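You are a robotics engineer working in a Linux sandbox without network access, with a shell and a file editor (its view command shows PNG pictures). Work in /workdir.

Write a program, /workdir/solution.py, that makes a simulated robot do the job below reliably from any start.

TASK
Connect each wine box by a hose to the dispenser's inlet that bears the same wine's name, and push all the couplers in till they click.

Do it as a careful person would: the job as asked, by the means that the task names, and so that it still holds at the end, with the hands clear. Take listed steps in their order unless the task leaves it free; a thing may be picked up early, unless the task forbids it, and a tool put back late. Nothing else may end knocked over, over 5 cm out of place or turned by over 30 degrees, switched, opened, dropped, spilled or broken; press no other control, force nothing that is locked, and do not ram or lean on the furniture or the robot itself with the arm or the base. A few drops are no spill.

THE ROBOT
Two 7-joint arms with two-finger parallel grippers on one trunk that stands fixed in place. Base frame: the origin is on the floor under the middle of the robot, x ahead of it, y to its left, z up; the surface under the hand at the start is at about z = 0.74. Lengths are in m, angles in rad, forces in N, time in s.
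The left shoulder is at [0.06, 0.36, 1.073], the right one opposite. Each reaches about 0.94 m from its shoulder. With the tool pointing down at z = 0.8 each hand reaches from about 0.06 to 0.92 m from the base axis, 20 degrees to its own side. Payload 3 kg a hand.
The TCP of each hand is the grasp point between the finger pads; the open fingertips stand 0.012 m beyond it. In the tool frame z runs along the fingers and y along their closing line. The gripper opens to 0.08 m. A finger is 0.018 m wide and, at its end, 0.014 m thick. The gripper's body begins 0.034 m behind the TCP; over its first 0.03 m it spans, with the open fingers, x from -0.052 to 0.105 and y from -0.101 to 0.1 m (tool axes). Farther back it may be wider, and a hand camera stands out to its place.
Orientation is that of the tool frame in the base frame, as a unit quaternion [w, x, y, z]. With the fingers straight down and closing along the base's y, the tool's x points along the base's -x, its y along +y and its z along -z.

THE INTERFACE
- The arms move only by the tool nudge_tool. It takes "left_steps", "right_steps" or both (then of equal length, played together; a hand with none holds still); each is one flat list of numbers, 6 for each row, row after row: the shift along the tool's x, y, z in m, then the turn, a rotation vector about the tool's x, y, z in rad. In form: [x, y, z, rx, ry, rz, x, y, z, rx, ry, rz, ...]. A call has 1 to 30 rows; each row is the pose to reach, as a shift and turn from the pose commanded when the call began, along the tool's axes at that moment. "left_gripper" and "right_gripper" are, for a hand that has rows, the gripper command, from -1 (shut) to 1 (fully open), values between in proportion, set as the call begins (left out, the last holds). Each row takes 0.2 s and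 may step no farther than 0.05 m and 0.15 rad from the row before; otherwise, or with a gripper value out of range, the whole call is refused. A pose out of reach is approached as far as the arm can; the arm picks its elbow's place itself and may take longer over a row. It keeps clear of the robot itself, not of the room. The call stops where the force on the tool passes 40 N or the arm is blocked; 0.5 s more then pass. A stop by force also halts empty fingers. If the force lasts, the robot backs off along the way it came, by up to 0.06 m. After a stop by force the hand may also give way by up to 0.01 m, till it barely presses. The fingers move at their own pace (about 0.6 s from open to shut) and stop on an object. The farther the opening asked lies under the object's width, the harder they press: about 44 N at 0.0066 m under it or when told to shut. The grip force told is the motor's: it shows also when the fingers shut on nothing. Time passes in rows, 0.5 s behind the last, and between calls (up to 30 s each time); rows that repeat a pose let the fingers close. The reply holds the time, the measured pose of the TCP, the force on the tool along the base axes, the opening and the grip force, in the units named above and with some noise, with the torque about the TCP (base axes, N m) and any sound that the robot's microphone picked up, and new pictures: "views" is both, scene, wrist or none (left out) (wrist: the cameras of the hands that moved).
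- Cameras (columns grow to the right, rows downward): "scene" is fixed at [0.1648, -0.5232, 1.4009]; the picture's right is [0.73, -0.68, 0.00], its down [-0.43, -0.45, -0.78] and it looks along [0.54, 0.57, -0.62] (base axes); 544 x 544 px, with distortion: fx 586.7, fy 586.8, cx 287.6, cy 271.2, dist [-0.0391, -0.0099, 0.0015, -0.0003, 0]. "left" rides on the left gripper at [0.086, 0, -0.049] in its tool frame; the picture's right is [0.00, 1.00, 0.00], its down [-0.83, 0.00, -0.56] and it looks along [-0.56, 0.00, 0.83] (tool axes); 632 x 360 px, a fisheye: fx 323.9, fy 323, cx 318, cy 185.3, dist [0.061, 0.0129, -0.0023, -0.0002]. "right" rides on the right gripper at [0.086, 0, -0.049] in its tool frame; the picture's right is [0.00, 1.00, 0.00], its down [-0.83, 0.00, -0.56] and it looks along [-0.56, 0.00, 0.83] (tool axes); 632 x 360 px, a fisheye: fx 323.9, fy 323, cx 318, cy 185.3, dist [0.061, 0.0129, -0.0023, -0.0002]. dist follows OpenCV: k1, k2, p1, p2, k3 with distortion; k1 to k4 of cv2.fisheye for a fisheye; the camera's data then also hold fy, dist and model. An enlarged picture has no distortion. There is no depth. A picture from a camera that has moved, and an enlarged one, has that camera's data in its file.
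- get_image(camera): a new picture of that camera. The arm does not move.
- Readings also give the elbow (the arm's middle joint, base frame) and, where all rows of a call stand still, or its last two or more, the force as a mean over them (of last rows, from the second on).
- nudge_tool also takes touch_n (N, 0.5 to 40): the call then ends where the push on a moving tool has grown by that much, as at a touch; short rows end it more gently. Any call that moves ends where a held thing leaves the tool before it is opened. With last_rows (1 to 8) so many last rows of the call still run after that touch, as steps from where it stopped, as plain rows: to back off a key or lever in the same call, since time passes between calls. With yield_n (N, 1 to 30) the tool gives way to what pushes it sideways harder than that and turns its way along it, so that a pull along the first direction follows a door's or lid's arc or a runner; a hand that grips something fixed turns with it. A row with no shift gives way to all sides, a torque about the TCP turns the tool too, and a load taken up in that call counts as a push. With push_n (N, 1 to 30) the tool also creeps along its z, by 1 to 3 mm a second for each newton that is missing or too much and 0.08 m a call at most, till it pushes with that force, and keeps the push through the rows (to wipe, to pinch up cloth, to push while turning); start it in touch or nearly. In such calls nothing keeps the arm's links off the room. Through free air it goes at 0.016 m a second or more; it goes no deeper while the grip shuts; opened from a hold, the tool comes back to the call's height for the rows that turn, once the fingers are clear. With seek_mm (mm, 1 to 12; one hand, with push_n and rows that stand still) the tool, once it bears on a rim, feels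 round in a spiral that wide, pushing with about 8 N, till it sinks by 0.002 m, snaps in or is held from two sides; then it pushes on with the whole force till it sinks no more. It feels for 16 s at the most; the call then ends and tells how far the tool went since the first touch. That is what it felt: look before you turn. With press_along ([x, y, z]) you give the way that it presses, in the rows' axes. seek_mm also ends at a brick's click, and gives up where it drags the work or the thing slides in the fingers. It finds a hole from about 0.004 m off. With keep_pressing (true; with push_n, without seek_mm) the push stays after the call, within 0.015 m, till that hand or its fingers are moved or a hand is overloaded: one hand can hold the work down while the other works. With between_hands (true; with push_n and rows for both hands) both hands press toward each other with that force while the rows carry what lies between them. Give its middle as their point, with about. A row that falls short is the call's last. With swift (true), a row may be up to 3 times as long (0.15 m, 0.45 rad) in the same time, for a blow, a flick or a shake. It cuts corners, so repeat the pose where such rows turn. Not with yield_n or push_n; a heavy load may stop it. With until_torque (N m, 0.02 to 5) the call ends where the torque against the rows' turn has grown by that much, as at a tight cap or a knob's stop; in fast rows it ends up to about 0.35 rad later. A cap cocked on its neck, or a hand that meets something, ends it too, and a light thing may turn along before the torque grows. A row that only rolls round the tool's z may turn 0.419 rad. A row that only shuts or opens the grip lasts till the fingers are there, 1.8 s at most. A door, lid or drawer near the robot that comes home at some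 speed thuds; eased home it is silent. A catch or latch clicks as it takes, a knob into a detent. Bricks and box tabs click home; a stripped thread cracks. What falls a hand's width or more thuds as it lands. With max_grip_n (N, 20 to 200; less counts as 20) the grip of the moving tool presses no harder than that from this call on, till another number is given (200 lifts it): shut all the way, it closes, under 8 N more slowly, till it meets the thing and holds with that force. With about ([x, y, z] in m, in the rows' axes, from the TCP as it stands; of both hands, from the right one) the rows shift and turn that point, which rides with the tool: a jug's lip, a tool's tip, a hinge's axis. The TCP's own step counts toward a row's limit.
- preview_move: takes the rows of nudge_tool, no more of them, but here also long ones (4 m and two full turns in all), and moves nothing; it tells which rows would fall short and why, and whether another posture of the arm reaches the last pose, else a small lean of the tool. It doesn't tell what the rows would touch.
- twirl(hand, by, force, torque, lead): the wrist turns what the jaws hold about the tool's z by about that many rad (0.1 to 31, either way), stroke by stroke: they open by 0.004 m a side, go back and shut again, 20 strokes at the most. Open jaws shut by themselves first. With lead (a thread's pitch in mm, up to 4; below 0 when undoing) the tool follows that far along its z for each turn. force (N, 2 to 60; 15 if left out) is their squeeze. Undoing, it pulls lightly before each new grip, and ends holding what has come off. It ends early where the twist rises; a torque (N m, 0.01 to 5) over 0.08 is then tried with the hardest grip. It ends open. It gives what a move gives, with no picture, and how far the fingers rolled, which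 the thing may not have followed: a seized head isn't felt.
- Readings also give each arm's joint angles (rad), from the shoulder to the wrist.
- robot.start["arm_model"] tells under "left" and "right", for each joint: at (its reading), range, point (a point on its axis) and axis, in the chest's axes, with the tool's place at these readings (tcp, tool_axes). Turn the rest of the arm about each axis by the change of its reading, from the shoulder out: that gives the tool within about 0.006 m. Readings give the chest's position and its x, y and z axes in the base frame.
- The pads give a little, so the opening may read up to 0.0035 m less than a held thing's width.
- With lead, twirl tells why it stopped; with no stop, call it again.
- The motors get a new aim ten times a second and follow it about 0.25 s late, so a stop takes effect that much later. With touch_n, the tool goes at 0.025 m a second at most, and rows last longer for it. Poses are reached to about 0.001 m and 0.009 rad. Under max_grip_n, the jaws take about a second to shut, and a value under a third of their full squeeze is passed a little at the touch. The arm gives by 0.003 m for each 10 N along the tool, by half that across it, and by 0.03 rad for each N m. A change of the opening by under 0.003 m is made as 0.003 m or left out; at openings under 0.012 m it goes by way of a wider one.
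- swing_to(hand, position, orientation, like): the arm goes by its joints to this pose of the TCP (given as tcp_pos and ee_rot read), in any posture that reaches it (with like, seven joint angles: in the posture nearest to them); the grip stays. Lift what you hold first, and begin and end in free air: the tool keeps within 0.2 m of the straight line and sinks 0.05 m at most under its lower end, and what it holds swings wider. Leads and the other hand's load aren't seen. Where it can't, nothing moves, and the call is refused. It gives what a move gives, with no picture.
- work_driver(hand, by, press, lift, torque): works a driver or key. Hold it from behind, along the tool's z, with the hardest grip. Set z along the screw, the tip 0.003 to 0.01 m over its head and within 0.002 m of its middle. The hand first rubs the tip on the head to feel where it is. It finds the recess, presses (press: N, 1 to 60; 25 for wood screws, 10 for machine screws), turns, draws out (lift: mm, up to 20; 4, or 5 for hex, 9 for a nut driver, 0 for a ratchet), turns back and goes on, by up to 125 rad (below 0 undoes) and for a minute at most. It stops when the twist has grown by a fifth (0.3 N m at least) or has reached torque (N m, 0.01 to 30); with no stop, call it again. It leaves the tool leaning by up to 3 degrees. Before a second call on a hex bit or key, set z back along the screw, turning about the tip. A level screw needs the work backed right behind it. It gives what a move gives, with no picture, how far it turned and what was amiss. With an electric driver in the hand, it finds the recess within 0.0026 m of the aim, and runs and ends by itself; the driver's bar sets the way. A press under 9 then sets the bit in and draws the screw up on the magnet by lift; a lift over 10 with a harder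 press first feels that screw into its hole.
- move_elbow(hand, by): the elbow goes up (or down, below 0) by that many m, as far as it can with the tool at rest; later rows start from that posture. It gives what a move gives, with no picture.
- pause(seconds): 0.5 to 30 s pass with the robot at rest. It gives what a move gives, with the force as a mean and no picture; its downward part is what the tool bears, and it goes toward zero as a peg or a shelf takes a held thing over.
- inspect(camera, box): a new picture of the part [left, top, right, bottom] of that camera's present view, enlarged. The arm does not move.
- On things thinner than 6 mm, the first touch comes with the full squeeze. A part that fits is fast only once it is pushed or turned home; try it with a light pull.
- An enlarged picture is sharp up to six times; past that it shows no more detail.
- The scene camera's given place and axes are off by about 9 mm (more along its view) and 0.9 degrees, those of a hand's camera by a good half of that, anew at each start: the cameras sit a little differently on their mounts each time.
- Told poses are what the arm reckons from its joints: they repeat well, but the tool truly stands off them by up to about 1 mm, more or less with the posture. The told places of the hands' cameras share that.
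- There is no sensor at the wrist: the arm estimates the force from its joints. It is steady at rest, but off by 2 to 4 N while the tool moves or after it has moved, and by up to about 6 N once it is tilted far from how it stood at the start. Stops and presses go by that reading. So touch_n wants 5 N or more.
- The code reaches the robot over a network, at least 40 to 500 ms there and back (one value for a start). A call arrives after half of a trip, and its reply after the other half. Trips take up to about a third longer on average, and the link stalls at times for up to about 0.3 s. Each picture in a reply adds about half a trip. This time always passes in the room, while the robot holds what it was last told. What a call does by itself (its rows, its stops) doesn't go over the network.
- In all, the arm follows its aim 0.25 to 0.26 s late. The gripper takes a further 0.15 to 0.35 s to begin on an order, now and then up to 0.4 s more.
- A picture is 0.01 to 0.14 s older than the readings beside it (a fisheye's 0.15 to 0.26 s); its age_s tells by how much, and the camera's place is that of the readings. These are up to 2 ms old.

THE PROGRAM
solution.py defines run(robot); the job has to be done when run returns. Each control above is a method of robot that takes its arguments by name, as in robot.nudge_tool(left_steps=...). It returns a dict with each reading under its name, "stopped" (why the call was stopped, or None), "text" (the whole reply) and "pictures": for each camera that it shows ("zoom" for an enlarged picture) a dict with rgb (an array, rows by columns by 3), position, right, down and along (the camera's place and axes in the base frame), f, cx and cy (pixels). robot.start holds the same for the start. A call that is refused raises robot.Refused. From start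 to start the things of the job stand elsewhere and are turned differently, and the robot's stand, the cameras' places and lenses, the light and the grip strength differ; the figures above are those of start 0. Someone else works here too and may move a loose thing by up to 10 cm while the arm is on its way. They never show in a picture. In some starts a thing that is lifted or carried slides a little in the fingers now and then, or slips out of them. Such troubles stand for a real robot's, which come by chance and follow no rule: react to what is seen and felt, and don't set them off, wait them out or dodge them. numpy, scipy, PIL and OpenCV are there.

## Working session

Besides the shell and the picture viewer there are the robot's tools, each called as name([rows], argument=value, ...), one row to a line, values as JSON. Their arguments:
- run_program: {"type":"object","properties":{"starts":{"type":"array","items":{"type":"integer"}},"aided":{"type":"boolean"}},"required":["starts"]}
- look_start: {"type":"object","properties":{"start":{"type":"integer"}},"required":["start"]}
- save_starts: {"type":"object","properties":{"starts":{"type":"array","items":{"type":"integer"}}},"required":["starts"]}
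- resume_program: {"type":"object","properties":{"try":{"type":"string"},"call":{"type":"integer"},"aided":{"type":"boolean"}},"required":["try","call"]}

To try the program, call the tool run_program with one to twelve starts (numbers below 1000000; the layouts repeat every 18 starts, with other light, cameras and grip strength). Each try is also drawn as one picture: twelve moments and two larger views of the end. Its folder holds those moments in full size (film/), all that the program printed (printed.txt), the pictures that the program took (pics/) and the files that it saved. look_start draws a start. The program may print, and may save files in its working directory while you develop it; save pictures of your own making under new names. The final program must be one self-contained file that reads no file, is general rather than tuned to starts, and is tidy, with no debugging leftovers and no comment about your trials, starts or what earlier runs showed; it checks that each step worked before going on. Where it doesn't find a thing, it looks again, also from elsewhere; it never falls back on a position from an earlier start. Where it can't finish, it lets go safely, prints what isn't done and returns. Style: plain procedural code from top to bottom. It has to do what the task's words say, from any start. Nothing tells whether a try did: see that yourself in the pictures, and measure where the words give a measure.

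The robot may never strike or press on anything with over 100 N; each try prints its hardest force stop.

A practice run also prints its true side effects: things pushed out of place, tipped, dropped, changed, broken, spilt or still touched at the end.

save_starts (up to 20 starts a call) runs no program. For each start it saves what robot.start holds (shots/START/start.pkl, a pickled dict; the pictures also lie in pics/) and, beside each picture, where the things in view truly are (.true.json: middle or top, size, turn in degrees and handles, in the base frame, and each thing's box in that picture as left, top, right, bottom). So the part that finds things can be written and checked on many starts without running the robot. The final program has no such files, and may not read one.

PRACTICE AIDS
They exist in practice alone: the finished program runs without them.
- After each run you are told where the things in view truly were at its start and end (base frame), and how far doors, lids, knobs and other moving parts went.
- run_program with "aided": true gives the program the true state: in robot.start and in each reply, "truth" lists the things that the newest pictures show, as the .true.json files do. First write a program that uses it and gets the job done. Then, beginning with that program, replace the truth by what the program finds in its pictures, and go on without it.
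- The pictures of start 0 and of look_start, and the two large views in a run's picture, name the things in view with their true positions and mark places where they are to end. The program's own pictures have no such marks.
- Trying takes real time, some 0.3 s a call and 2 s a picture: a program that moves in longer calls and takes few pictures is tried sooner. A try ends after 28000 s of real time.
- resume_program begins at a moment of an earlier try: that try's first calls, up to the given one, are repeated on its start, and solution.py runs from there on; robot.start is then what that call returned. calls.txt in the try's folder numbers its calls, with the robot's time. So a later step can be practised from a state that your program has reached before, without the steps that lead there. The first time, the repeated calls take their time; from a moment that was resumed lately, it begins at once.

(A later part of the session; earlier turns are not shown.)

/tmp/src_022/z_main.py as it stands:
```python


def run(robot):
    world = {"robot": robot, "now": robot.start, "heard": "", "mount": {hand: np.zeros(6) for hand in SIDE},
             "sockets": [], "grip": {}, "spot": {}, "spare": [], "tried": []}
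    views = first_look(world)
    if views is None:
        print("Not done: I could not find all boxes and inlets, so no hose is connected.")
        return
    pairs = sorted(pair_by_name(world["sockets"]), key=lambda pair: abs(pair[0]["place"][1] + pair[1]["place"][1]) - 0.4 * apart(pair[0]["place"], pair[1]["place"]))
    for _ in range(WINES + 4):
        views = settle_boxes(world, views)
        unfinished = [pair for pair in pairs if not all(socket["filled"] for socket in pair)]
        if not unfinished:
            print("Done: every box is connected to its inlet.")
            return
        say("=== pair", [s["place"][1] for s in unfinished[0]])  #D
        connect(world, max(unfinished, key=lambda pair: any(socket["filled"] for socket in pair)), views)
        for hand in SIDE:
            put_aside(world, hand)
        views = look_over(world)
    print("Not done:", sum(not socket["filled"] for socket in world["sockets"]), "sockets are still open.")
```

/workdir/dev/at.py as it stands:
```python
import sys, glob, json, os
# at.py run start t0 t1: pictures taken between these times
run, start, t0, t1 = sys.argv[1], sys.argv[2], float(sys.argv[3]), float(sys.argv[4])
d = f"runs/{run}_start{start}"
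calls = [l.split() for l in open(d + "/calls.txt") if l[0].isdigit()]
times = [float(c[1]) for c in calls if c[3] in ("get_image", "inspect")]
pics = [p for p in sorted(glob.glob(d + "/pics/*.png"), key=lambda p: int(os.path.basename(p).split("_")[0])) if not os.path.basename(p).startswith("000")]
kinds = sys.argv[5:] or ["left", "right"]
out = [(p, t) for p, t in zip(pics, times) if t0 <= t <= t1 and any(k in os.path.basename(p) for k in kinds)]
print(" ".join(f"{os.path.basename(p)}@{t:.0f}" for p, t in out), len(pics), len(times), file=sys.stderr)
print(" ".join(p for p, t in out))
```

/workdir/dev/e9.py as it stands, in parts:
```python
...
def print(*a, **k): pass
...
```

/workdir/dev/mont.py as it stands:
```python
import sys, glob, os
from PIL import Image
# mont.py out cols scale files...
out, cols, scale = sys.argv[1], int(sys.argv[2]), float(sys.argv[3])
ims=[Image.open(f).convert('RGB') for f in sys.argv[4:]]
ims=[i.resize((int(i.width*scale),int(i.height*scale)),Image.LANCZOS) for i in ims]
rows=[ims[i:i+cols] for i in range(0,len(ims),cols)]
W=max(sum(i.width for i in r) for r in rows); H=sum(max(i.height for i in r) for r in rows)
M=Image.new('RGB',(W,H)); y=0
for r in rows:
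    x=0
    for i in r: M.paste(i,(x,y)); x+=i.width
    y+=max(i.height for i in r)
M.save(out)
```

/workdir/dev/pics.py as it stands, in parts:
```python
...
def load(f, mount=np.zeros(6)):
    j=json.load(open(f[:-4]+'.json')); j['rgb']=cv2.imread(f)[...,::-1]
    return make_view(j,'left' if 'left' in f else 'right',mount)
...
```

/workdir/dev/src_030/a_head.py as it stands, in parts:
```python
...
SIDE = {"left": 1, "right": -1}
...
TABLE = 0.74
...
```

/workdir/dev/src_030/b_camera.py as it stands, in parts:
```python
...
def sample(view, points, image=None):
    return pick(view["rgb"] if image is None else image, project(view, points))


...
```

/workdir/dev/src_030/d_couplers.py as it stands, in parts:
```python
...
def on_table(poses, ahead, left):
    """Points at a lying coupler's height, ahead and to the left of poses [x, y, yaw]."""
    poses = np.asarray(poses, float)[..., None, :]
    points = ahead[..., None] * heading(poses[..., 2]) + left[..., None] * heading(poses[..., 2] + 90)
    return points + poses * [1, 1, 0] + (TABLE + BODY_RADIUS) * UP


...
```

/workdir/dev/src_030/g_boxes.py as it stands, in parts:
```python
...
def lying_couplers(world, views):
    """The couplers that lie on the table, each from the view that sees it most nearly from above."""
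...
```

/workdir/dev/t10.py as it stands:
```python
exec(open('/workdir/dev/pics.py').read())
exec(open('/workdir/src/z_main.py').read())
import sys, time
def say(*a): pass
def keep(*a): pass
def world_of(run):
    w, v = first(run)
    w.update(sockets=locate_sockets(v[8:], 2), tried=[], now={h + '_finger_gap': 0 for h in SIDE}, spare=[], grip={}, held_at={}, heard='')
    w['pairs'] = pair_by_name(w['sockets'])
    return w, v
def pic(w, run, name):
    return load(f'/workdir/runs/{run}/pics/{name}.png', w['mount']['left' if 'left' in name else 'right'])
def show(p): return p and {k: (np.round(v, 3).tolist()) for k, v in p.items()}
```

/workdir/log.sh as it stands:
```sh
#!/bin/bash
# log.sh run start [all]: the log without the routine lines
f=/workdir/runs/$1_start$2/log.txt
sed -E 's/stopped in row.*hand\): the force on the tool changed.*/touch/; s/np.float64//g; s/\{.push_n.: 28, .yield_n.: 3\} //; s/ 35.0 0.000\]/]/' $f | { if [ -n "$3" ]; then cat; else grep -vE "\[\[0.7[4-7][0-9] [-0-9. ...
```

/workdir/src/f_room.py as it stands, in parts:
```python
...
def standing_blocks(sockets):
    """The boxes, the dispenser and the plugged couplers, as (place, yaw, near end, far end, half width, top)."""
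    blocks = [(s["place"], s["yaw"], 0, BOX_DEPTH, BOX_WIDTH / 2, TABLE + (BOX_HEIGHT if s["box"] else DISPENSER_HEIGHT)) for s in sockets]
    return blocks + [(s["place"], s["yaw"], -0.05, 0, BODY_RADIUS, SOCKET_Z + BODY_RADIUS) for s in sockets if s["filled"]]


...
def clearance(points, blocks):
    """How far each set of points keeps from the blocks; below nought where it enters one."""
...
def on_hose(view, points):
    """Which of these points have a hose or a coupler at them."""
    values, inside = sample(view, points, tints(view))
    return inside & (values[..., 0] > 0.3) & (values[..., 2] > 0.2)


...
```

run_program(starts=[126,127,128,129,130,131,133,134,139], aided=true)

```text
start 126: the program ran to its end; ended at 43 s after 36 calls; force stops 0; side effects: none; picture: runs/034_start126/film.png
truly, at the start (base frame, m): wine hose middle [0.581, -0.016, 0.744]; hose coupler middle [0.563, 0.28, 0.749], turned 4.0 degrees; hose coupler middle [0.6, -0.311, 0.749], turned 4.0 degrees; wine hose middle [0.636, 0.107, 0.744]; hose coupler middle [0.632, 0.404, 0.749], turned 1.0 degrees; hose coupler middle [0.64, -0.189, 0.749], turned 1.0 degrees; wine hose middle [0.719, 0.002, 0.744]; hose coupler middle [0.742, 0.297, 0.749], turned -4.0 degrees; hose coupler middle [0.678, -0.291, 0.749], turned -10.0 degrees; wine hose middle [0.725, 0.086, 0.747]; hose coupler middle [0.722, 0.373, 0.749], turned 177.0 degrees; rose wine box middle [0.838, -0.179, 0.807], turned -90.0 degrees; tawny wine box middle [0.86, -0.32, 0.807], turned -96.0 degrees; red wine box middle [0.875, 0.28, 0.807], turned -90.0 degrees; white wine box middle [0.867, 0.418, 0.807], turned -86.0 degrees
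truly, at the end (base frame, m): wine hose middle [0.581, -0.016, 0.744]; hose coupler middle [0.563, 0.28, 0.749], turned 4.0 degrees; hose coupler middle [0.6, -0.311, 0.749], turned 4.0 degrees; wine hose middle [0.636, 0.107, 0.744]; hose coupler middle [0.632, 0.404, 0.749], turned 1.0 degrees; hose coupler middle [0.64, -0.189, 0.749], turned 1.0 degrees; wine hose middle [0.719, 0.002, 0.744]; hose coupler middle [0.742, 0.297, 0.749], turned -4.0 degrees; hose coupler middle [0.678, -0.291, 0.749], turned -10.0 degrees; wine hose middle [0.725, 0.086, 0.747]; hose coupler middle [0.722, 0.373, 0.749], turned 177.0 degrees; hose coupler middle [0.864, -0.118, 0.749], turned 80.0 degrees; white wine box middle [0.867, 0.418, 0.807], turned -86.0 degrees; rose wine box middle [0.838, -0.179, 0.807], turned -90.0 degrees; red wine box middle [0.875, 0.28, 0.807], turned -90.0 degrees; tawny wine box middle [0.86, -0.32, 0.807], turned -96.0 degrees

start 127: the program ran to its end; ended at 57 s after 36 calls; force stops 0; side effects: none; picture: runs/034_start127/film.png
truly, at the start (base frame, m): wine hose middle [0.563, -0.006, 0.744]; hose coupler middle [0.565, 0.291, 0.749], turned 0.0 degrees; hose coupler middle [0.561, -0.302, 0.749], turned 0.0 degrees; wine hose middle [0.634, 0.071, 0.746]; hose coupler middle [0.584, 0.36, 0.749], turned 4.0 degrees; hose coupler middle [0.749, -0.2, 0.749], turned 24.0 degrees; wine hose middle [0.653, -0.055, 0.745]; hose coupler middle [0.699, 0.237, 0.749], turned -25.0 degrees; hose coupler middle [0.624, -0.35, 0.749], turned -6.0 degrees; wine hose middle [0.692, 0.047, 0.744]; hose coupler middle [0.645, 0.34, 0.749], turned 8.0 degrees; hose coupler middle [0.731, -0.247, 0.749], turned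 8.0 degrees; white wine box middle [0.835, 0.377, 0.807], turned -83.0 degrees; red wine box middle [0.872, 0.232, 0.807], turned -91.0 degrees; rose wine box middle [0.858, -0.217, 0.807], turned -91.0 degrees; tawny wine box middle [0.86, -0.363, 0.807], turned -91.0 degrees
truly, at the end (base frame, m): wine hose middle [0.563, -0.006, 0.744]; hose coupler middle [0.565, 0.291, 0.749], turned 0.0 degrees; hose coupler middle [0.561, -0.302, 0.749], turned 0.0 degrees; wine hose middle [0.634, 0.071, 0.746]; hose coupler middle [0.584, 0.36, 0.749], turned 4.0 degrees; hose coupler middle [0.749, -0.2, 0.749], turned 24.0 degrees; wine hose middle [0.653, -0.055, 0.745]; hose coupler middle [0.699, 0.237, 0.749], turned -25.0 degrees; hose coupler middle [0.624, -0.35, 0.749], turned -6.0 degrees; wine hose middle [0.692, 0.047, 0.744]; hose coupler middle [0.645, 0.34, 0.749], turned 8.0 degrees; hose coupler middle [0.731, -0.247, 0.749], turned 8.0 degrees; white wine box middle [0.835, 0.377, 0.807], turned -83.0 degrees; rose wine box middle [0.858, -0.217, 0.807], turned -91.0 degrees; red wine box middle [0.872, 0.232, 0.807], turned -91.0 degrees; tawny wine box middle [0.86, -0.363, 0.807], turned -91.0 degrees

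start 128: the program ran to its end; ended at 44 s after 36 calls; force stops 0; side effects: none; picture: runs/034_start128/film.png
truly, at the start (base frame, m): wine hose middle [0.631, -0.181, 0.746]; hose coupler middle [0.768, 0.066, 0.749], turned -48.0 degrees; hose coupler middle [0.625, -0.463, 0.749], turned 16.0 degrees; wine hose middle [0.717, 0.085, 0.744]; hose coupler middle [0.695, 0.38, 0.749], turned 4.0 degrees; hose coupler middle [0.74, -0.21, 0.749], turned 4.0 degrees; wine hose middle [0.671, -0.136, 0.746]; hose coupler middle [0.639, 0.159, 0.749], turned 5.0 degrees; hose coupler middle [0.688, -0.432, 0.749], turned -2.0 degrees; wine hose middle [0.627, -0.015, 0.745]; hose coupler middle [0.646, 0.277, 0.749], turned 5.0 degrees; hose coupler middle [0.524, -0.284, 0.749], turned -39.0 degrees; rose wine box middle [0.868, -0.274, 0.807], turned -89.0 degrees; white wine box middle [0.84, 0.317, 0.807], turned -75.0 degrees; tawny wine box middle [0.868, -0.402, 0.807], turned -86.0 degrees; red wine box middle [0.875, 0.18, 0.807], turned -90.0 degrees
truly, at the end (base frame, m): wine hose middle [0.631, -0.181, 0.746]; hose coupler middle [0.768, 0.066, 0.749], turned -48.0 degrees; hose coupler middle [0.625, -0.463, 0.749], turned 16.0 degrees; wine hose middle [0.717, 0.085, 0.744]; hose coupler middle [0.695, 0.38, 0.749], turned 4.0 degrees; hose coupler middle [0.74, -0.21, 0.749], turned 4.0 degrees; wine hose middle [0.671, -0.136, 0.746]; hose coupler middle [0.639, 0.159, 0.749], turned 5.0 degrees; hose coupler middle [0.688, -0.432, 0.749], turned -2.0 degrees; wine hose middle [0.627, -0.015, 0.745]; hose coupler middle [0.646, 0.277, 0.749], turned 5.0 degrees; hose coupler middle [0.524, -0.284, 0.749],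 turned -39.0 degrees; white wine box middle [0.84, 0.317, 0.807], turned -75.0 degrees; rose wine box middle [0.868, -0.274, 0.807], turned -89.0 degrees; red wine box middle [0.875, 0.18, 0.807], turned -90.0 degrees; tawny wine box middle [0.868, -0.402, 0.807], turned -86.0 degrees

start 129: the program ran to its end; ended at 44 s after 36 calls; force stops 0; side effects: none; picture: runs/034_start129/film.png
truly, at the start (base frame, m): wine hose middle [0.586, -0.004, 0.745]; hose coupler middle [0.602, 0.291, 0.749], turned -8.0 degrees; hose coupler middle [0.596, -0.299, 0.749], turned 2.0 degrees; wine hose middle [0.582, 0.071, 0.746]; hose coupler middle [0.575, 0.365, 0.749], turned -3.0 degrees; hose coupler middle [0.648, -0.216, 0.749], turned 20.0 degrees; wine hose middle [0.668, 0.04, 0.744]; hose coupler middle [0.675, 0.337, 0.749], turned -1.0 degrees; hose coupler middle [0.666, -0.257, 0.749], turned 2.0 degrees; wine hose middle [0.701, 0.111, 0.744]; hose coupler middle [0.694, 0.408, 0.749], turned 1.0 degrees; hose coupler middle [0.708, -0.185, 0.749], turned 1.0 degrees; rose wine box middle [0.87, -0.175, 0.807], turned -90.0 degrees; tawny wine box middle [0.817, -0.323, 0.807], turned -98.0 degrees; white wine box middle [0.844, 0.432, 0.807], turned -60.0 degrees; red wine box middle [0.868, 0.271, 0.807], turned -86.0 degrees
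truly, at the end (base frame, m): wine hose middle [0.586, -0.004, 0.745]; hose coupler middle [0.602, 0.291, 0.749], turned -8.0 degrees; hose coupler middle [0.596, -0.299, 0.749], turned 2.0 degrees; wine hose middle [0.582, 0.071, 0.746]; hose coupler middle [0.575, 0.365, 0.749], turned -3.0 degrees; hose coupler middle [0.648, -0.216, 0.749], turned 20.0 degrees; wine hose middle [0.668, 0.04, 0.744]; hose coupler middle [0.675, 0.337, 0.749], turned -1.0 degrees; hose coupler middle [0.666, -0.257, 0.749], turned 2.0 degrees; wine hose middle [0.701, 0.111, 0.744]; hose coupler middle [0.694, 0.408, 0.749], turned 1.0 degrees; hose coupler middle [0.708, -0.185, 0.749], turned 1.0 degrees; white wine box middle [0.844, 0.432, 0.807], turned -60.0 degrees; rose wine box middle [0.87, -0.175, 0.807], turned -90.0 degrees; red wine box middle [0.868, 0.271, 0.807], turned -86.0 degrees; tawny wine box middle [0.817, -0.323, 0.807], turned -98.0 degrees

start 130: the program ran to its end; ended at 46 s after 36 calls; force stops 0; side effects: none; picture: runs/034_start130/film.png
truly, at the start (base frame, m): wine hose middle [0.579, -0.028, 0.744]; hose coupler middle [0.594, 0.269, 0.749], turned -3.0 degrees; hose coupler middle [0.565, -0.324, 0.749], turned -3.0 degrees; wine hose middle [0.61, 0.112, 0.745]; hose coupler middle [0.612, 0.409, 0.749], turned 2.0 degrees; hose coupler middle [0.64, -0.182, 0.749], turned 2.0 degrees; wine hose middle [0.645, -0.022, 0.744]; hose coupler middle [0.648, 0.27, 0.749], turned 9.0 degrees; hose coupler middle [0.615, -0.314, 0.749], turned 0.0 degrees; wine hose middle [0.748, 0.15, 0.744]; hose coupler middle [0.743, 0.447, 0.749], turned 1.0 degrees; hose coupler middle [0.754, -0.146, 0.749], turned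 1.0 degrees; rose wine box middle [0.866, -0.187, 0.807], turned -90.0 degrees; tawny wine box middle [0.842, -0.314, 0.807], turned -92.0 degrees
truly, at the end (base frame, m): wine hose middle [0.579, -0.028, 0.744]; hose coupler middle [0.594, 0.269, 0.749], turned -3.0 degrees; hose coupler middle [0.565, -0.324, 0.749], turned -3.0 degrees; wine hose middle [0.61, 0.112, 0.745]; hose coupler middle [0.612, 0.409, 0.749], turned 2.0 degrees; hose coupler middle [0.64, -0.182, 0.749], turned 2.0 degrees; wine hose middle [0.645, -0.022, 0.744]; hose coupler middle [0.648, 0.27, 0.749], turned 9.0 degrees; hose coupler middle [0.615, -0.314, 0.749], turned 0.0 degrees; wine hose middle [0.748, 0.15, 0.744]; hose coupler middle [0.743, 0.447, 0.749], turned 1.0 degrees; hose coupler middle [0.754, -0.146, 0.749], turned 1.0 degrees; white wine box middle [0.861, 0.407, 0.807], turned -93.0 degrees; red wine box middle [0.851, 0.276, 0.807], turned -96.0 degrees; rose wine box middle [0.866, -0.187, 0.807], turned -90.0 degrees; tawny wine box middle [0.842, -0.314, 0.807], turned -92.0 degrees

start 131: the program ran to its end; ended at 55 s after 36 calls; force stops 0; side effects: none; picture: runs/034_start131/film.png
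truly, at the start (base frame, m): wine hose middle [0.577, -0.09, 0.744]; hose coupler middle [0.585, 0.206, 0.749], turned -1.0 degrees; hose coupler middle [0.569, -0.386, 0.749], turned -1.0 degrees; wine hose middle [0.613, 0.0, 0.744]; hose coupler middle [0.598, 0.296, 0.749], turned 3.0 degrees; hose coupler middle [0.628, -0.296, 0.749], turned 3.0 degrees; wine hose middle [0.713, -0.107, 0.744]; hose coupler middle [0.664, 0.182, 0.749], turned 14.0 degrees; hose coupler middle [0.679, -0.394, 0.749], turned -23.0 degrees; wine hose middle [0.69, -0.087, 0.745]; hose coupler middle [0.729, 0.207, 0.749], turned -6.0 degrees; hose coupler middle [0.638, -0.379, 0.749], turned -12.0 degrees; red wine box middle [0.85, 0.17, 0.807], turned -92.0 degrees; white wine box middle [0.855, 0.318, 0.807], turned -78.0 degrees; rose wine box middle [0.849, -0.271, 0.807], turned -86.0 degrees
truly, at the end (base frame, m): wine hose middle [0.577, -0.09, 0.744]; hose coupler middle [0.585, 0.206, 0.749], turned -1.0 degrees; hose coupler middle [0.569, -0.386, 0.749], turned -1.0 degrees; wine hose middle [0.613, 0.0, 0.744]; hose coupler middle [0.598, 0.296, 0.749], turned 3.0 degrees; hose coupler middle [0.628, -0.296, 0.749], turned 3.0 degrees; wine hose middle [0.713, -0.107, 0.744]; hose coupler middle [0.664, 0.182, 0.749], turned 14.0 degrees; hose coupler middle [0.679, -0.394, 0.749], turned -23.0 degrees; wine hose middle [0.69, -0.087, 0.745]; hose coupler middle [0.729, 0.207, 0.749], turned -6.0 degrees; hose coupler middle [0.638, -0.379, 0.749], turned -12.0 degrees; white wine box middle [0.855, 0.318, 0.807], turned -78.0 degrees; rose wine box middle [0.849, -0.271, 0.807], turned -86.0 degrees; red wine box middle [0.85, 0.17, 0.807], turned -92.0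 degrees

start 133: the program ran to its end; ended at 52 s after 36 calls; force stops 0; side effects: none; picture: runs/034_start133/film.png
truly, at the start (base frame, m): wine hose middle [0.566, 0.055, 0.744]; hose coupler middle [0.575, 0.352, 0.749], turned -2.0 degrees; hose coupler middle [0.557, -0.241, 0.749], turned -2.0 degrees; wine hose middle [0.661, -0.022, 0.744]; hose coupler middle [0.612, 0.27, 0.749], turned 9.0 degrees; hose coupler middle [0.713, -0.314, 0.749], turned 5.0 degrees; wine hose middle [0.677, -0.066, 0.746]; hose coupler middle [0.689, 0.229, 0.749], turned 5.0 degrees; hose coupler middle [0.652, -0.361, 0.749], turned -2.0 degrees; wine hose middle [0.713, 0.159, 0.744]; hose coupler middle [0.708, 0.456, 0.749], turned 1.0 degrees; hose coupler middle [0.717, -0.137, 0.749], turned 1.0 degrees; tawny wine box middle [0.847, -0.298, 0.807], turned -89.0 degrees; rose wine box middle [0.875, -0.18, 0.807], turned -90.0 degrees
truly, at the end (base frame, m): wine hose middle [0.566, 0.055, 0.744]; hose coupler middle [0.575, 0.352, 0.749], turned -2.0 degrees; hose coupler middle [0.557, -0.241, 0.749], turned -2.0 degrees; wine hose middle [0.661, -0.022, 0.744]; hose coupler middle [0.612, 0.27, 0.749], turned 9.0 degrees; hose coupler middle [0.713, -0.314, 0.749], turned 5.0 degrees; wine hose middle [0.677, -0.066, 0.746]; hose coupler middle [0.689, 0.229, 0.749], turned 5.0 degrees; hose coupler middle [0.652, -0.361, 0.749], turned -2.0 degrees; wine hose middle [0.713, 0.159, 0.744]; hose coupler middle [0.708, 0.456, 0.749], turned 1.0 degrees; hose coupler middle [0.717, -0.137, 0.749], turned 1.0 degrees; white wine box middle [0.867, 0.418, 0.807], turned -89.0 degrees; red wine box middle [0.852, 0.283,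 0.807], turned -91.0 degrees; rose wine box middle [0.875, -0.18, 0.807], turned -90.0 degrees; tawny wine box middle [0.847, -0.298, 0.807], turned -89.0 degrees

start 134: the program ran to its end; ended at 50 s after 36 calls; force stops 0; side effects: none; picture: runs/034_start134/film.png
truly, at the start (base frame, m): wine hose middle [0.613, -0.056, 0.744]; hose coupler middle [0.579, 0.239, 0.749], turned 7.0 degrees; hose coupler middle [0.65, -0.35, 0.749], turned 8.0 degrees; wine hose middle [0.645, 0.142, 0.744]; hose coupler middle [0.641, 0.438, 0.749], turned 0.0 degrees; hose coupler middle [0.674, -0.153, 0.749], turned 12.0 degrees; wine hose middle [0.72, -0.015, 0.745]; hose coupler middle [0.678, 0.276, 0.749], turned 18.0 degrees; hose coupler middle [0.726, -0.31, 0.749], turned 1.0 degrees; wine hose middle [0.74, 0.099, 0.745]; hose coupler middle [0.742, 0.396, 0.749], turned 1.0 degrees; hose coupler middle [0.75, -0.196, 0.749], turned 4.0 degrees; red wine box middle [0.853, 0.265, 0.807], turned -90.0 degrees; white wine box middle [0.875, 0.41, 0.807], turned -90.0 degrees; tawny wine box middle [0.847, -0.311, 0.807], turned -90.0 degrees; rose wine box middle [0.875, -0.18, 0.807], turned -90.0 degrees
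truly, at the end (base frame, m): wine hose middle [0.613, -0.056, 0.744]; hose coupler middle [0.579, 0.239, 0.749], turned 7.0 degrees; hose coupler middle [0.65, -0.35, 0.749], turned 8.0 degrees; wine hose middle [0.645, 0.142, 0.744]; hose coupler middle [0.641, 0.438, 0.749], turned 0.0 degrees; hose coupler middle [0.674, -0.153, 0.749], turned 12.0 degrees; wine hose middle [0.72, -0.015, 0.745]; hose coupler middle [0.678, 0.276, 0.749], turned 18.0 degrees; hose coupler middle [0.726, -0.31, 0.749], turned 1.0 degrees; wine hose middle [0.74, 0.099, 0.745]; hose coupler middle [0.742, 0.396, 0.749], turned 1.0 degrees; hose coupler middle [0.75, -0.196, 0.749], turned 4.0 degrees; white wine box middle [0.875, 0.41, 0.807], turned -90.0 degrees; red wine box middle [0.853, 0.265, 0.807], turned -90.0 degrees; rose wine box middle [0.875, -0.18, 0.807], turned -90.0 degrees; tawny wine box middle [0.847, -0.311, 0.807], turned -90.0 degrees

start 139: the program ran to its end; ended at 56 s after 36 calls; force stops 0; side effects: none; picture: runs/034_start139/film.png
truly, at the start (base frame, m): wine hose middle [0.6, -0.106, 0.744]; hose coupler middle [0.582, 0.188, 0.749], turned -1.0 degrees; hose coupler middle [0.633, -0.4, 0.749], turned 3.0 degrees; wine hose middle [0.615, 0.04, 0.745]; hose coupler middle [0.629, 0.335, 0.749], turned -1.0 degrees; hose coupler middle [0.567, -0.251, 0.749], turned -27.0 degrees; wine hose middle [0.672, 0.03, 0.744]; hose coupler middle [0.672, 0.326, 0.749], turned 0.0 degrees; hose coupler middle [0.672, -0.267, 0.749], turned 0.0 degrees; wine hose middle [0.703, 0.103, 0.744]; hose coupler middle [0.7, 0.399, 0.749], turned 0.0 degrees; hose coupler middle [0.705, -0.194, 0.749], turned 0.0 degrees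; rose wine box middle [0.858, -0.181, 0.807], turned -89.0 degrees; tawny wine box middle [0.839, -0.344, 0.807], turned -108.0 degrees
truly, at the end (base frame, m): wine hose middle [0.6, -0.106, 0.744]; hose coupler middle [0.582, 0.188, 0.749], turned -1.0 degrees; hose coupler middle [0.633, -0.4, 0.749], turned 3.0 degrees; wine hose middle [0.615, 0.04, 0.745]; hose coupler middle [0.629, 0.335, 0.749], turned -1.0 degrees; hose coupler middle [0.567, -0.251, 0.749], turned -27.0 degrees; wine hose middle [0.672, 0.03, 0.744]; hose coupler middle [0.672, 0.326, 0.749], turned 0.0 degrees; hose coupler middle [0.672, -0.267, 0.749], turned 0.0 degrees; wine hose middle [0.703, 0.103, 0.744]; hose coupler middle [0.7, 0.399, 0.749], turned 0.0 degrees; hose coupler middle [0.705, -0.194, 0.749], turned 0.0 degrees; white wine box middle [0.851, 0.398, 0.807], turned -90.0 degrees; rose wine box middle [0.858, -0.181, 0.807], turned -89.0 degrees; red wine box middle [0.875, 0.28, 0.807], turned -90.0 degrees; tawny wine box middle [0.839, -0.344, 0.807], turned -108.0 degrees
```

```bash
cd /workdir && cat dev/pics.py | head -30; cat > dev/z1.py <<'EOF'
exec(open('/workdir/dev/t10.py').read())
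import pickle
def zoomset(s):
    t = pickle.load(open(f'/workdir/runs/034_start{s}/zooms001.pkl','rb'))
    for v in t[:-1]: v['rgb'] = v['rgb'].astype(np.float32)
    return t[:2], t[2:6], t[6:12], t[12]
def mosaic(views, step=0.0005):
    x, y = np.meshgrid(np.arange(0.80, 0.50, -step), np.arange(0.47, -0.47, -step), indexing='ij')
    P = np.stack([x, y, np.full_like(x, TABLE + 0.004)], -1)
    out = np.zeros(x.shape + (3,), np.float32); best = np.full(x.shape, 9.0)
    for v in views:
        val, ins = sample(v, P)
        d = np.linalg.norm(P - v['place'], axis=-1) + 9 * ~ins
        m = d < best; out[m] = val[m]; best[m] = d[m]
    return out
EOF
python3 - <<'EOF'
exec(open('/workdir/dev/z1.py').read())
rows=[]
for s,k in ((134,1),(134,2),(128,1)):
    z=zoomset(s); rows.append(mosaic(z[k]))
cv2.imwrite('/tmp/m.png', np.vstack(rows)[...,::-1])
EOF
```

```text
exec(open('/workdir/dev/data.py').read())
def load(f, mount=np.zeros(6)):
    j=json.load(open(f[:-4]+'.json')); j['rgb']=cv2.imread(f)[...,::-1]
    return make_view(j,'left' if 'left' in f else 'right',mount)
def first(run,n=12):
    fs=[f for f in sorted(glob.glob(f'/workdir/runs/{run}/pics/*.png')) if 'left' in f or 'right' in f][:n]
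    views=[load(f) for f in fs]; world={"mount":{h:np.zeros(6) for h in SIDE}}
    calibrate(world,views); return world,views[ WARN:0@2.022] global loadsave.cpp:1063 imwrite_ Unsupported depth image for selected encoder is fallbacked to CV_8U.
```

View /tmp/m.png

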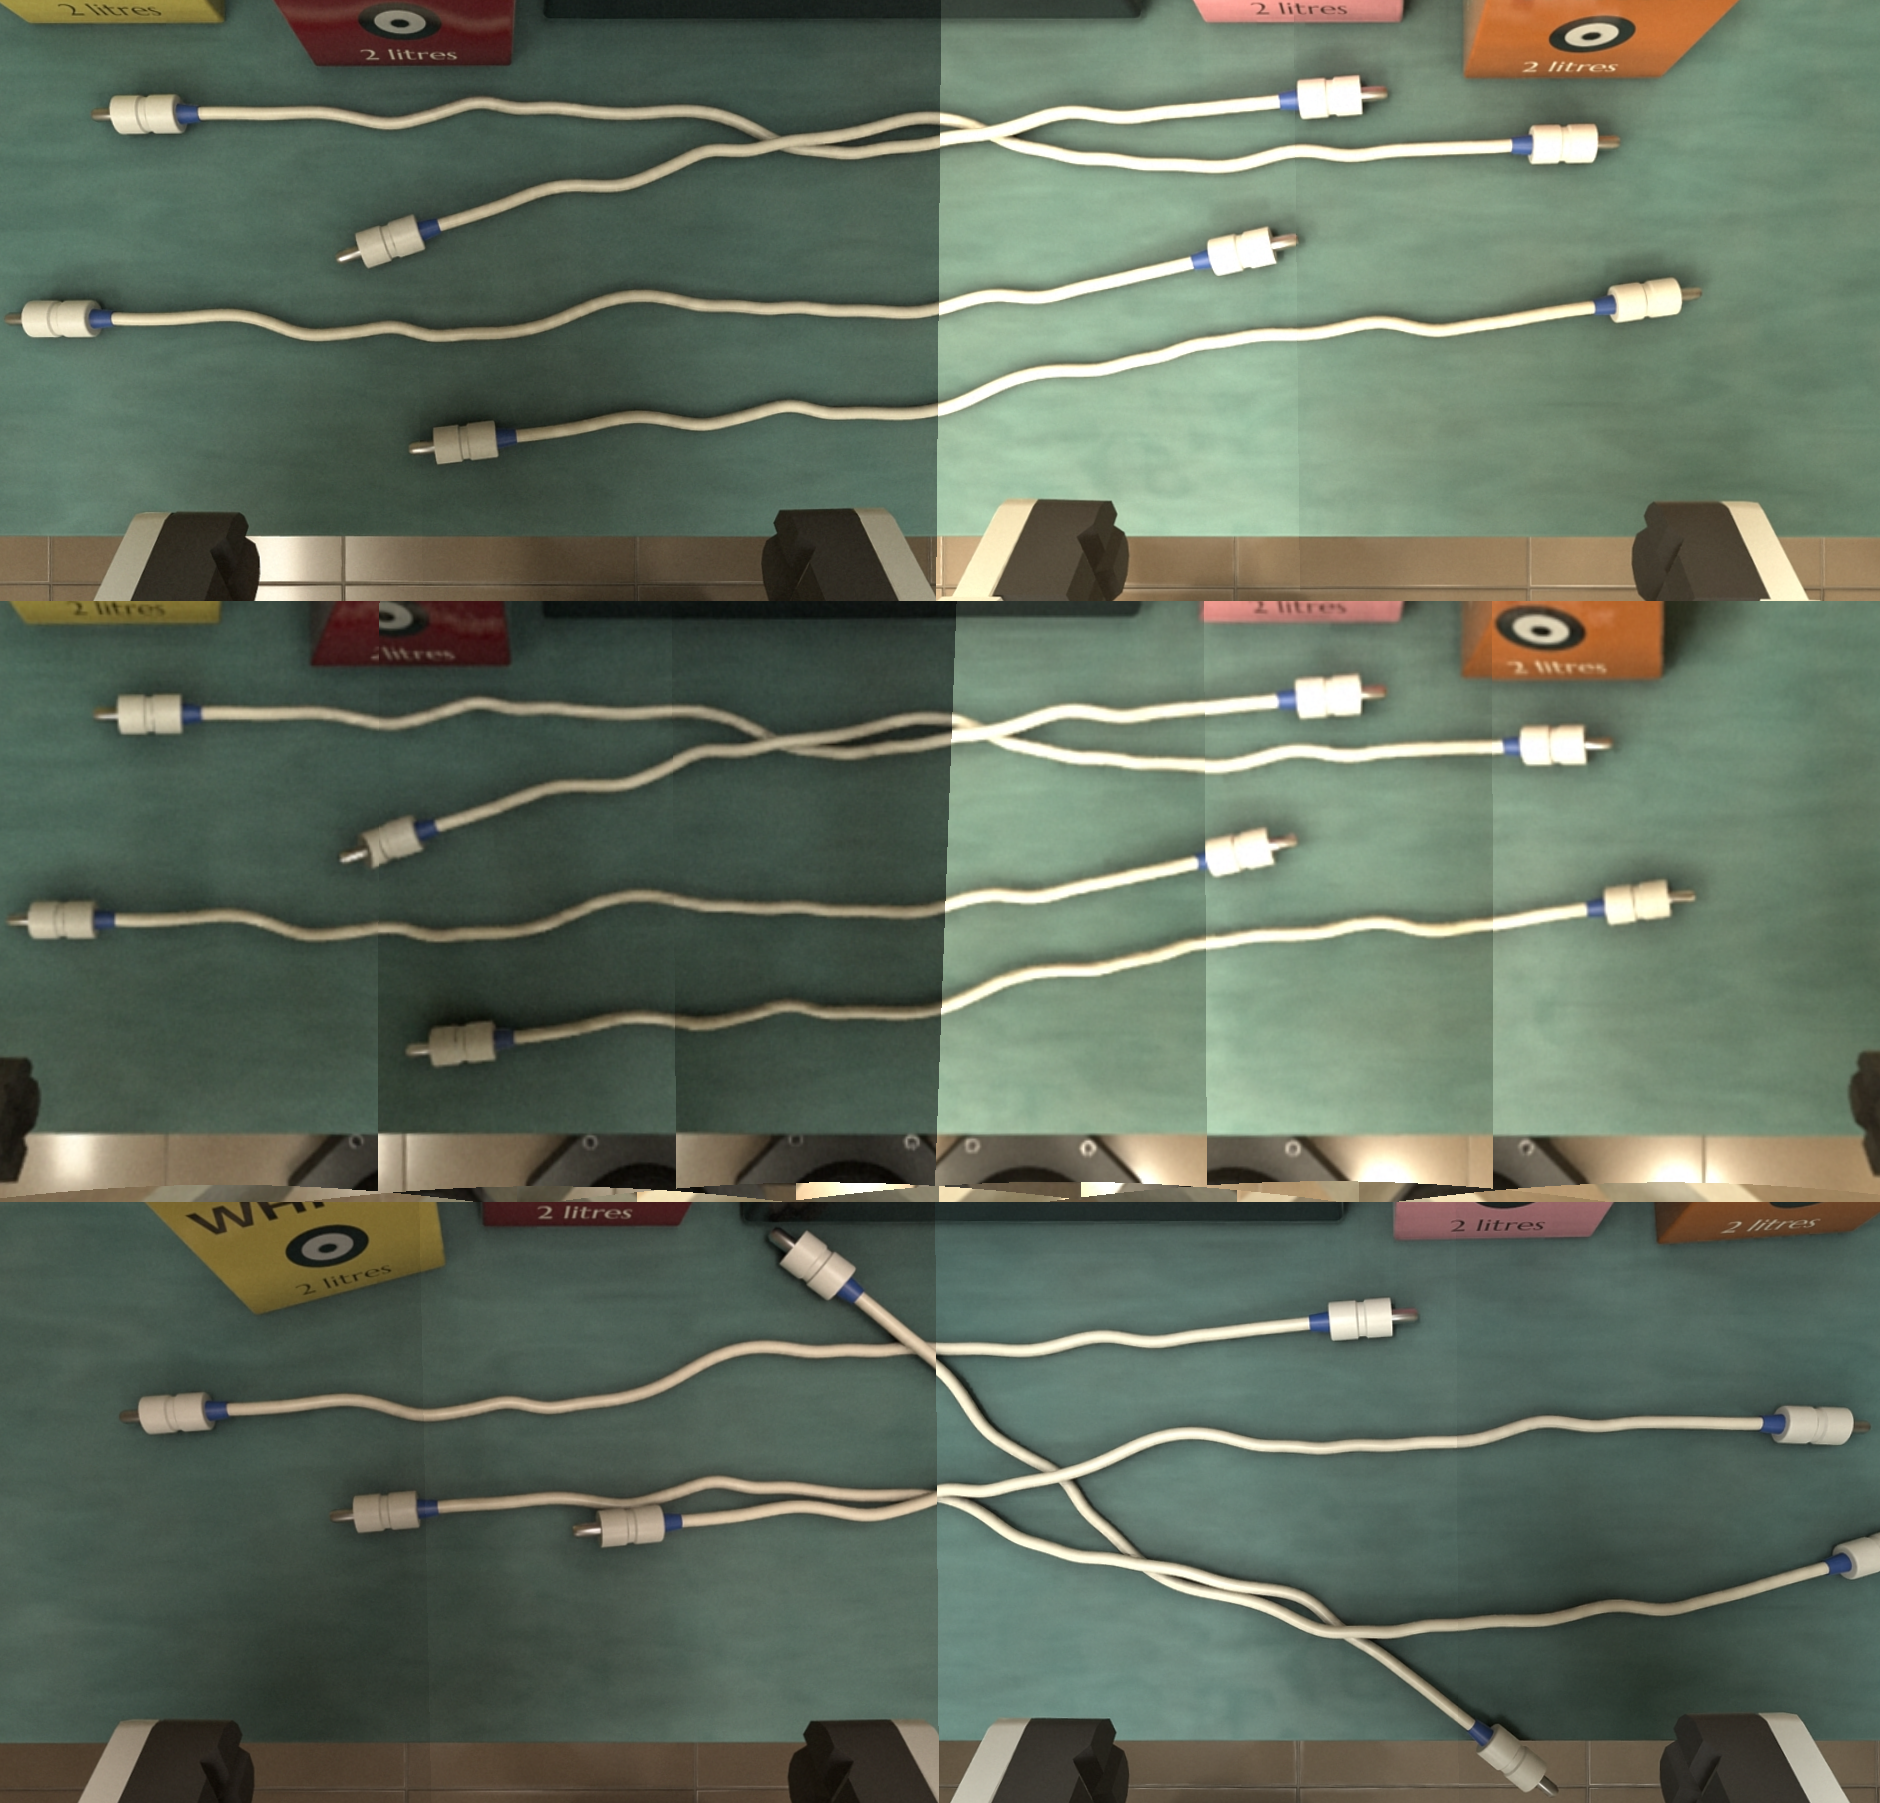

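```bash
cd /workdir && W=230 ./log.sh 033 128 all | awk '$1>=428 && $1<=470' | cut -c1-230; python3 dev/at.py 033 128 352 835 left right >/tmp/l.txt 2>/tmp/e.txt; python3 - <<'EOF'
import subprocess
items=[x.split('@') for x in open('/tmp/e.txt').read().split() if '@' in x]
want=[353,353,431,455,490,490,530,725,736,784,822,826]
sel=[]
for t in want:
    c=min((i for i in items if i[0] not in sel), key=lambda i: abs(float(i[1])-t)); sel.append(c[0]); print(c,end=' ')
subprocess.run(['python3','/workdir/dev/mont.py','/tmp/m.png','3','1']+['/workdir/runs/033_start128/pics/'+s for s in sel])
EOF
```

```text
  428 drawn to [0.620 -0.651] moved [[0.703 -0.078 80.0]] length [0.578] (7.7 0) [0.600 1.9 -1.3]
  431 look down left [0.703 -0.078 80.0] found [0.702 -0.079 80.0]
  431 grasp left [0.697 -0.082 0.761 50.0] gap 0.045 cost 7.7 twist -30.0 pull 0
  440 landed [-0.228 -0.740 0.300]
  443 grip left tip [32.7 4.1 -14.5] way [7.6 0.825] match 0.598 free 18.7 gap 16.6
  443 plug left [0.790 -0.156 0.790] roll -6 room 0.010
  456 grip left tip [33.0 2.7 -10.5] way [5.4 8.0] match 0.543 free 17.9 gap 16.3
  456 socket [0.788 -0.156 0.792] 0.089 by [-1.9 0.626 1.5] 0.089 sharp 0.703
  463    ! left [[0.762 -0.154 0.806 -5.5 27.6 -6.3]] touch
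  463 slid -5.5 [0.900 -1.3 1.1]
  464    ! left [[0.767 -0.155 0.805 -5.6 26.7 -6.0]]  [] [far as the arm can: row 2 (row 2: the arm is stretched; short by 0.0 m and 0.0 rad)]
  464 push short -10.3 [-5.6 26.7 -6.0] [-18.4 6.9 4.9] 
  464    ! left [[0.769 -0.155 0.806 -5.6 26.8 -6.1]]  [] [far as the arm can: row 1 (row 1: the arm is stretched; short by 0.0 m and 0.0 rad)]
  464 push short -11.4 [-5.6 26.8 -6.1] [-17.8 4.7 4.2] 
  465    ! left [[0.769 -0.155 0.806 -5.5 26.7 -6.1]]  [] [far as the arm can: row 1 (row 1: the arm is stretched; short by 0.0 m and 0.0 rad)]
  465 push short -11.7 [-5.5 26.7 -6.1] [-16.4 3.0 3.4] 
  466    ! left [[0.769 -0.155 0.806 -5.5 26.7 -6.1]]  [] [far as the arm can: row 1 (row 1: the arm is stretched; short by 0.0 m and 0.0 rad)]
  466 push short -11.7 [-5.5 26.7 -6.1] [-16.4 3.0 3.5] 
  468    ! left [[0.756 -0.152 0.810 -5.2 27.3 -6.5]] stopped in row 5 (left hand): the held thing left the tool; the comman [] []
  468 lay down right [0.660 -0.581 -60.0]
['183_left.png', '354'] ['184_right.png', '354'] ['217_left.png', '431'] ['230_left.png', '458'] ['250_left.png', '490'] ['251_right.png', '491'] ['273_left.png', '529'] ['394_left.png', '725'] ['400_right.png', '735'] ['426_right.png', '783'] ['439_left.png', '824'] ['442_left.png', '826'] 
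```

View /tmp/m.png

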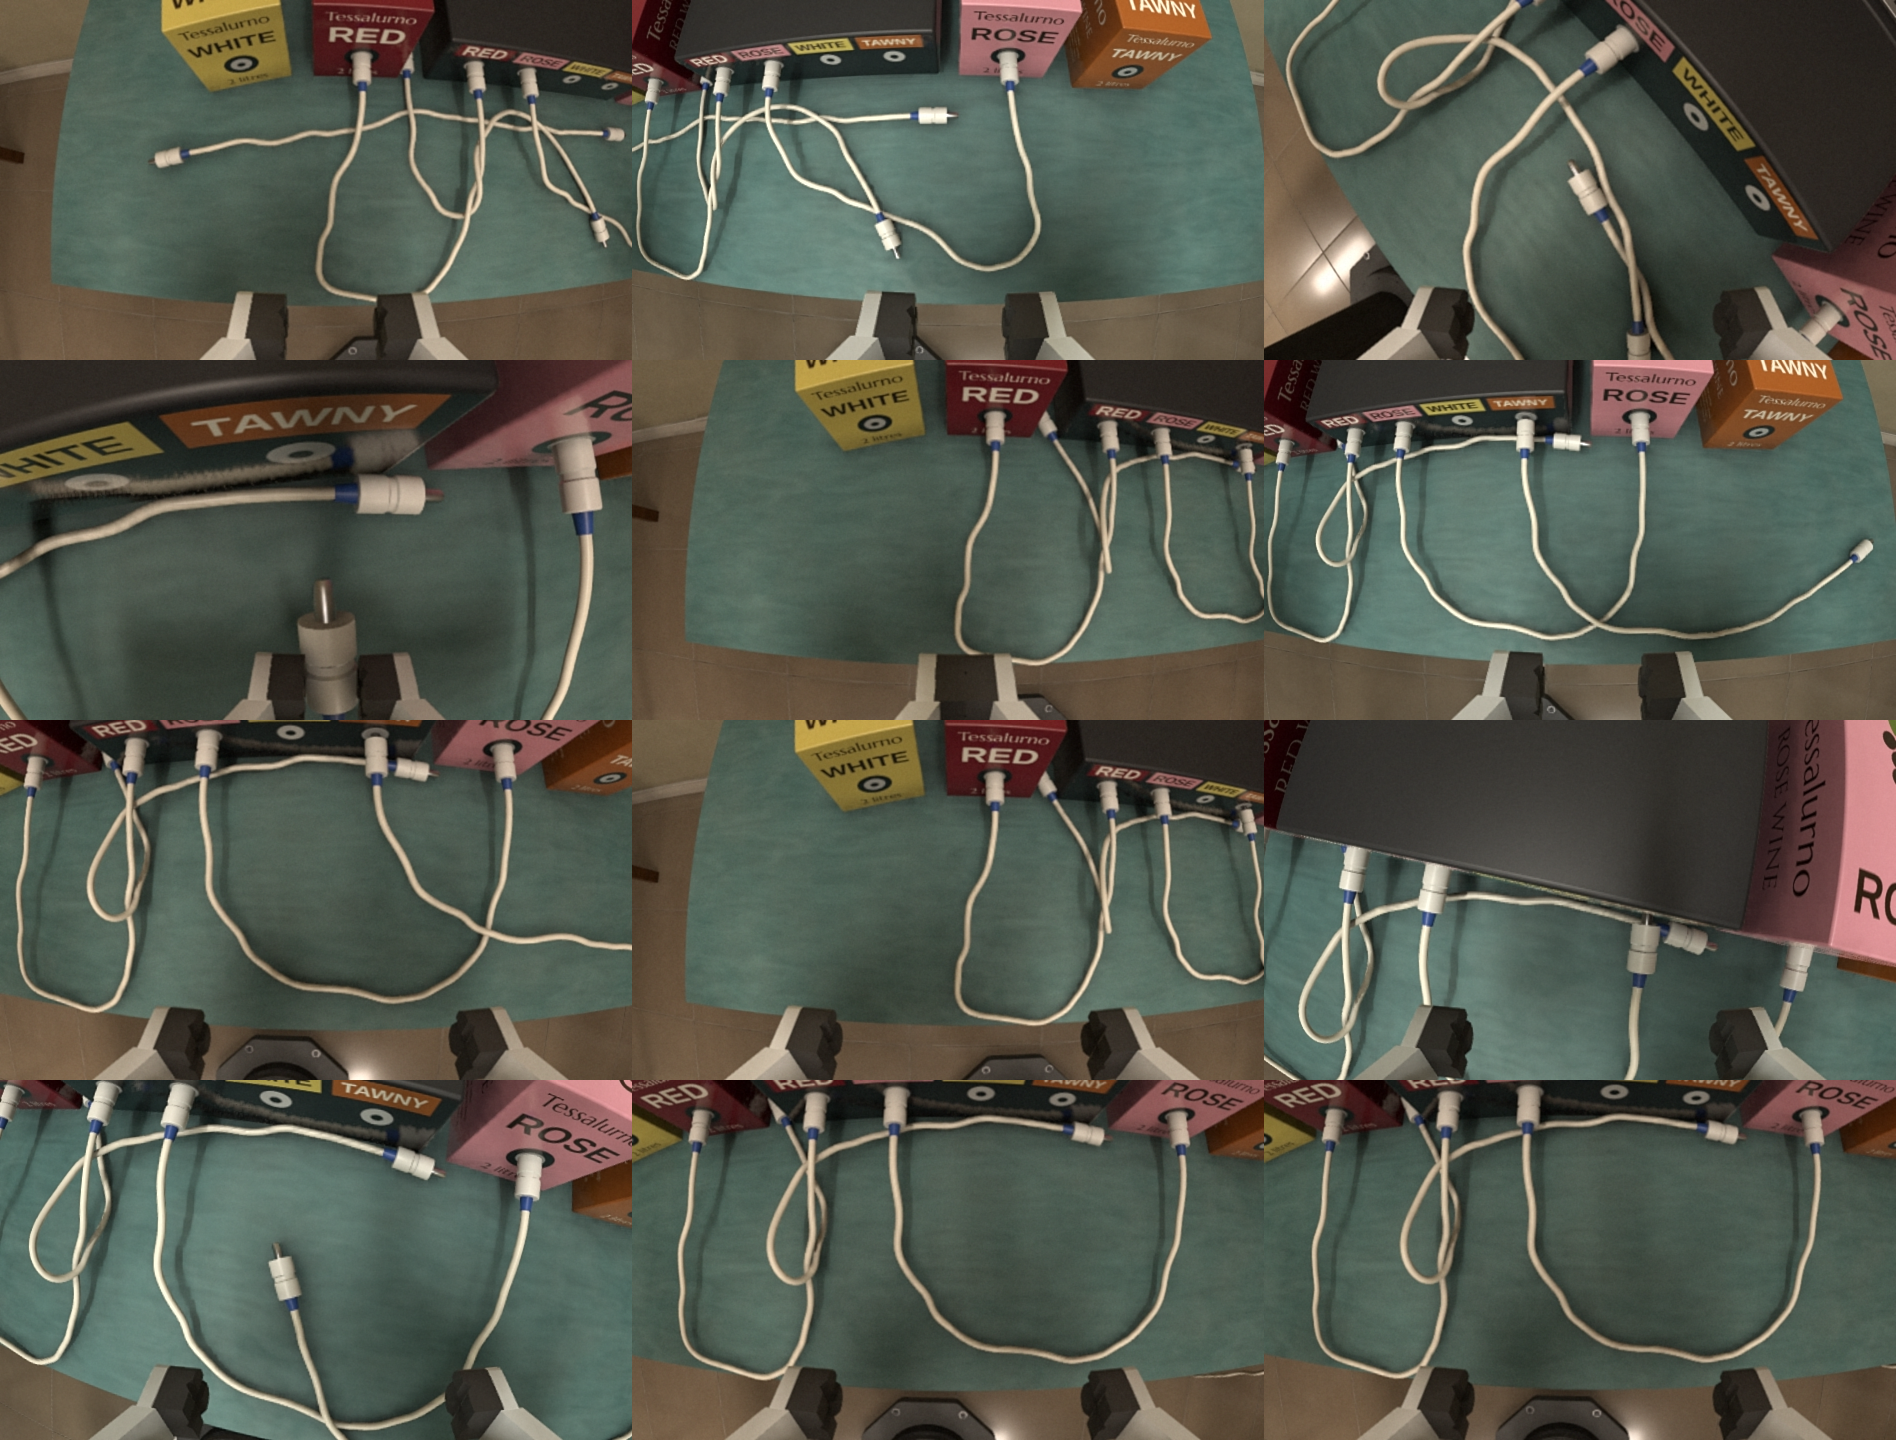

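```bash
cd /workdir && cat > dev/z2.py <<'EOF'
exec(open('/workdir/dev/z1.py').read())
def hose_map(world, views):
    x, y = np.meshgrid(np.arange(0.536, 0.8, 0.002), np.arange(-0.6, 0.6, 0.002), indexing="ij")
    points = np.stack([x, y, np.full_like(x, TABLE + 0.005)], -1)
    covered = np.where(y > 0, *(on_hose(view, points) for view in views[:2]))
    return points, covered & (clearance(points[..., None, :], standing_blocks(world["sockets"])) > 0.004)
rows=[]
for s in (126,127,128,129,130,131,133,134,139):
    ov, zo, near, socks = zoomset(s)
    w = dict(sockets=socks, now={h + '_finger_gap': 0 for h in SIDE})
    cs = lying_couplers(w, ov)
    P, cov = hose_map(w, ov)
    heaps, n = ndimage.label(ndimage.binary_dilation(cov))
    at = [heaps[cov][np.linalg.norm(P[cov] - on_table(c, np.array([-0.035]), np.zeros(1)), axis=1).argmin()] for c in cs]
    print(s, [((100*c[:2]).round().astype(int).tolist(), int(a)) for c, a in zip(cs, at)])
    col = np.random.RandomState(1).randint(60,255,(n+1,3)); col[0]=0
    rows.append(col[heaps][::-1, ::-1].astype(np.uint8))
rows.append(rows[0]*0)
cv2.imwrite('/tmp/m.png', np.hstack([np.vstack(rows[:5]), np.vstack(rows[5:])]))
import glob, json
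for f in sorted(glob.glob('/workdir/runs/03[03]*/pics/000_scene.json')): print(np.round(json.load(open(f))['position'],2), end=' ')
EOF
python3 dev/z2.py
```

```text
126 [([64, -19], 18), ([56, 28], 5), ([68, -29], 20), ([60, -31], 9), ([74, 30], 20), ([72, 37], 20), ([63, 40], 13)]
127 [([70, 24], 7), ([56, 29], 4), ([56, -30], 1), ([73, -25], 7), ([75, -20], 7), ([64, 34], 7), ([62, -35], 7), ([58, 36], 7)]
128 [([65, 28], 2), ([64, 16], 2), ([74, -21], 2), ([69, 38], 2), ([77, 6], 2), ([69, -44], 2), ([63, -47], 2)]
129 [([65, -22], 19), ([67, -26], 20), ([60, 29], 5), ([59, -30], 12), ([71, -18], 29), ([67, 34], 22), ([57, 37], 7), ([69, 41], 27)]
130 [([64, -18], 6), ([65, 27], 6), ([59, 27], 6), ([61, -31], 6), ([56, -32], 6), ([75, -14], 13), ([61, 41], 7), ([74, 45], 13)]
131 [([58, 20], 6), ([66, 18], 12), ([63, -30], 9), ([60, 30], 9), ([73, 21], 12), ([64, -38], 12), ([57, -39], 6), ([68, -40], 12)]
133 [([61, 27], 9), ([56, -24], 6), ([69, 23], 9), ([72, -14], 9), ([71, -32], 9), ([57, 35], 6), ([65, -36], 9), ([71, 46], 9)]
134 [([58, 24], 6), ([68, 28], 22), ([67, -15], 21), ([75, -19], 31), ([65, -35], 16), ([73, -31], 27), ([74, 40], 22), ([64, 44], 9)]
139 [([58, 19], 8), ([57, -25], 7), ([67, -27], 13), ([71, -19], 14), ([63, 34], 9), ([67, 33], 14), ([63, -40], 7), ([70, 40], 23)]
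[ 0.46 -0.73  1.39] [ 0.66 -0.33  1.77] [0.71 0.57 1.66] [ 0.12 -0.58  1.42] [0.61 0.8  1.43] [0.69 0.73 1.5 ] [0.7  0.55 1.62] [ 0.66 -0.83  1.88] [0.29 0.68 1.43] [0.16 0.59 1.36] [ 0.11 -0.6   1.46] [ 0.23 -0.55  1.41] [0.66 0.71 1.57] [ 0.62 -0.55  1.64] [ 0.45 -0.77  1.07] [ 0.24 -0.63  1.42] [-0.08 -1.17  1.78] [0.57 0.86 1.85] [ 0.66 -0.67  1.52] 
```

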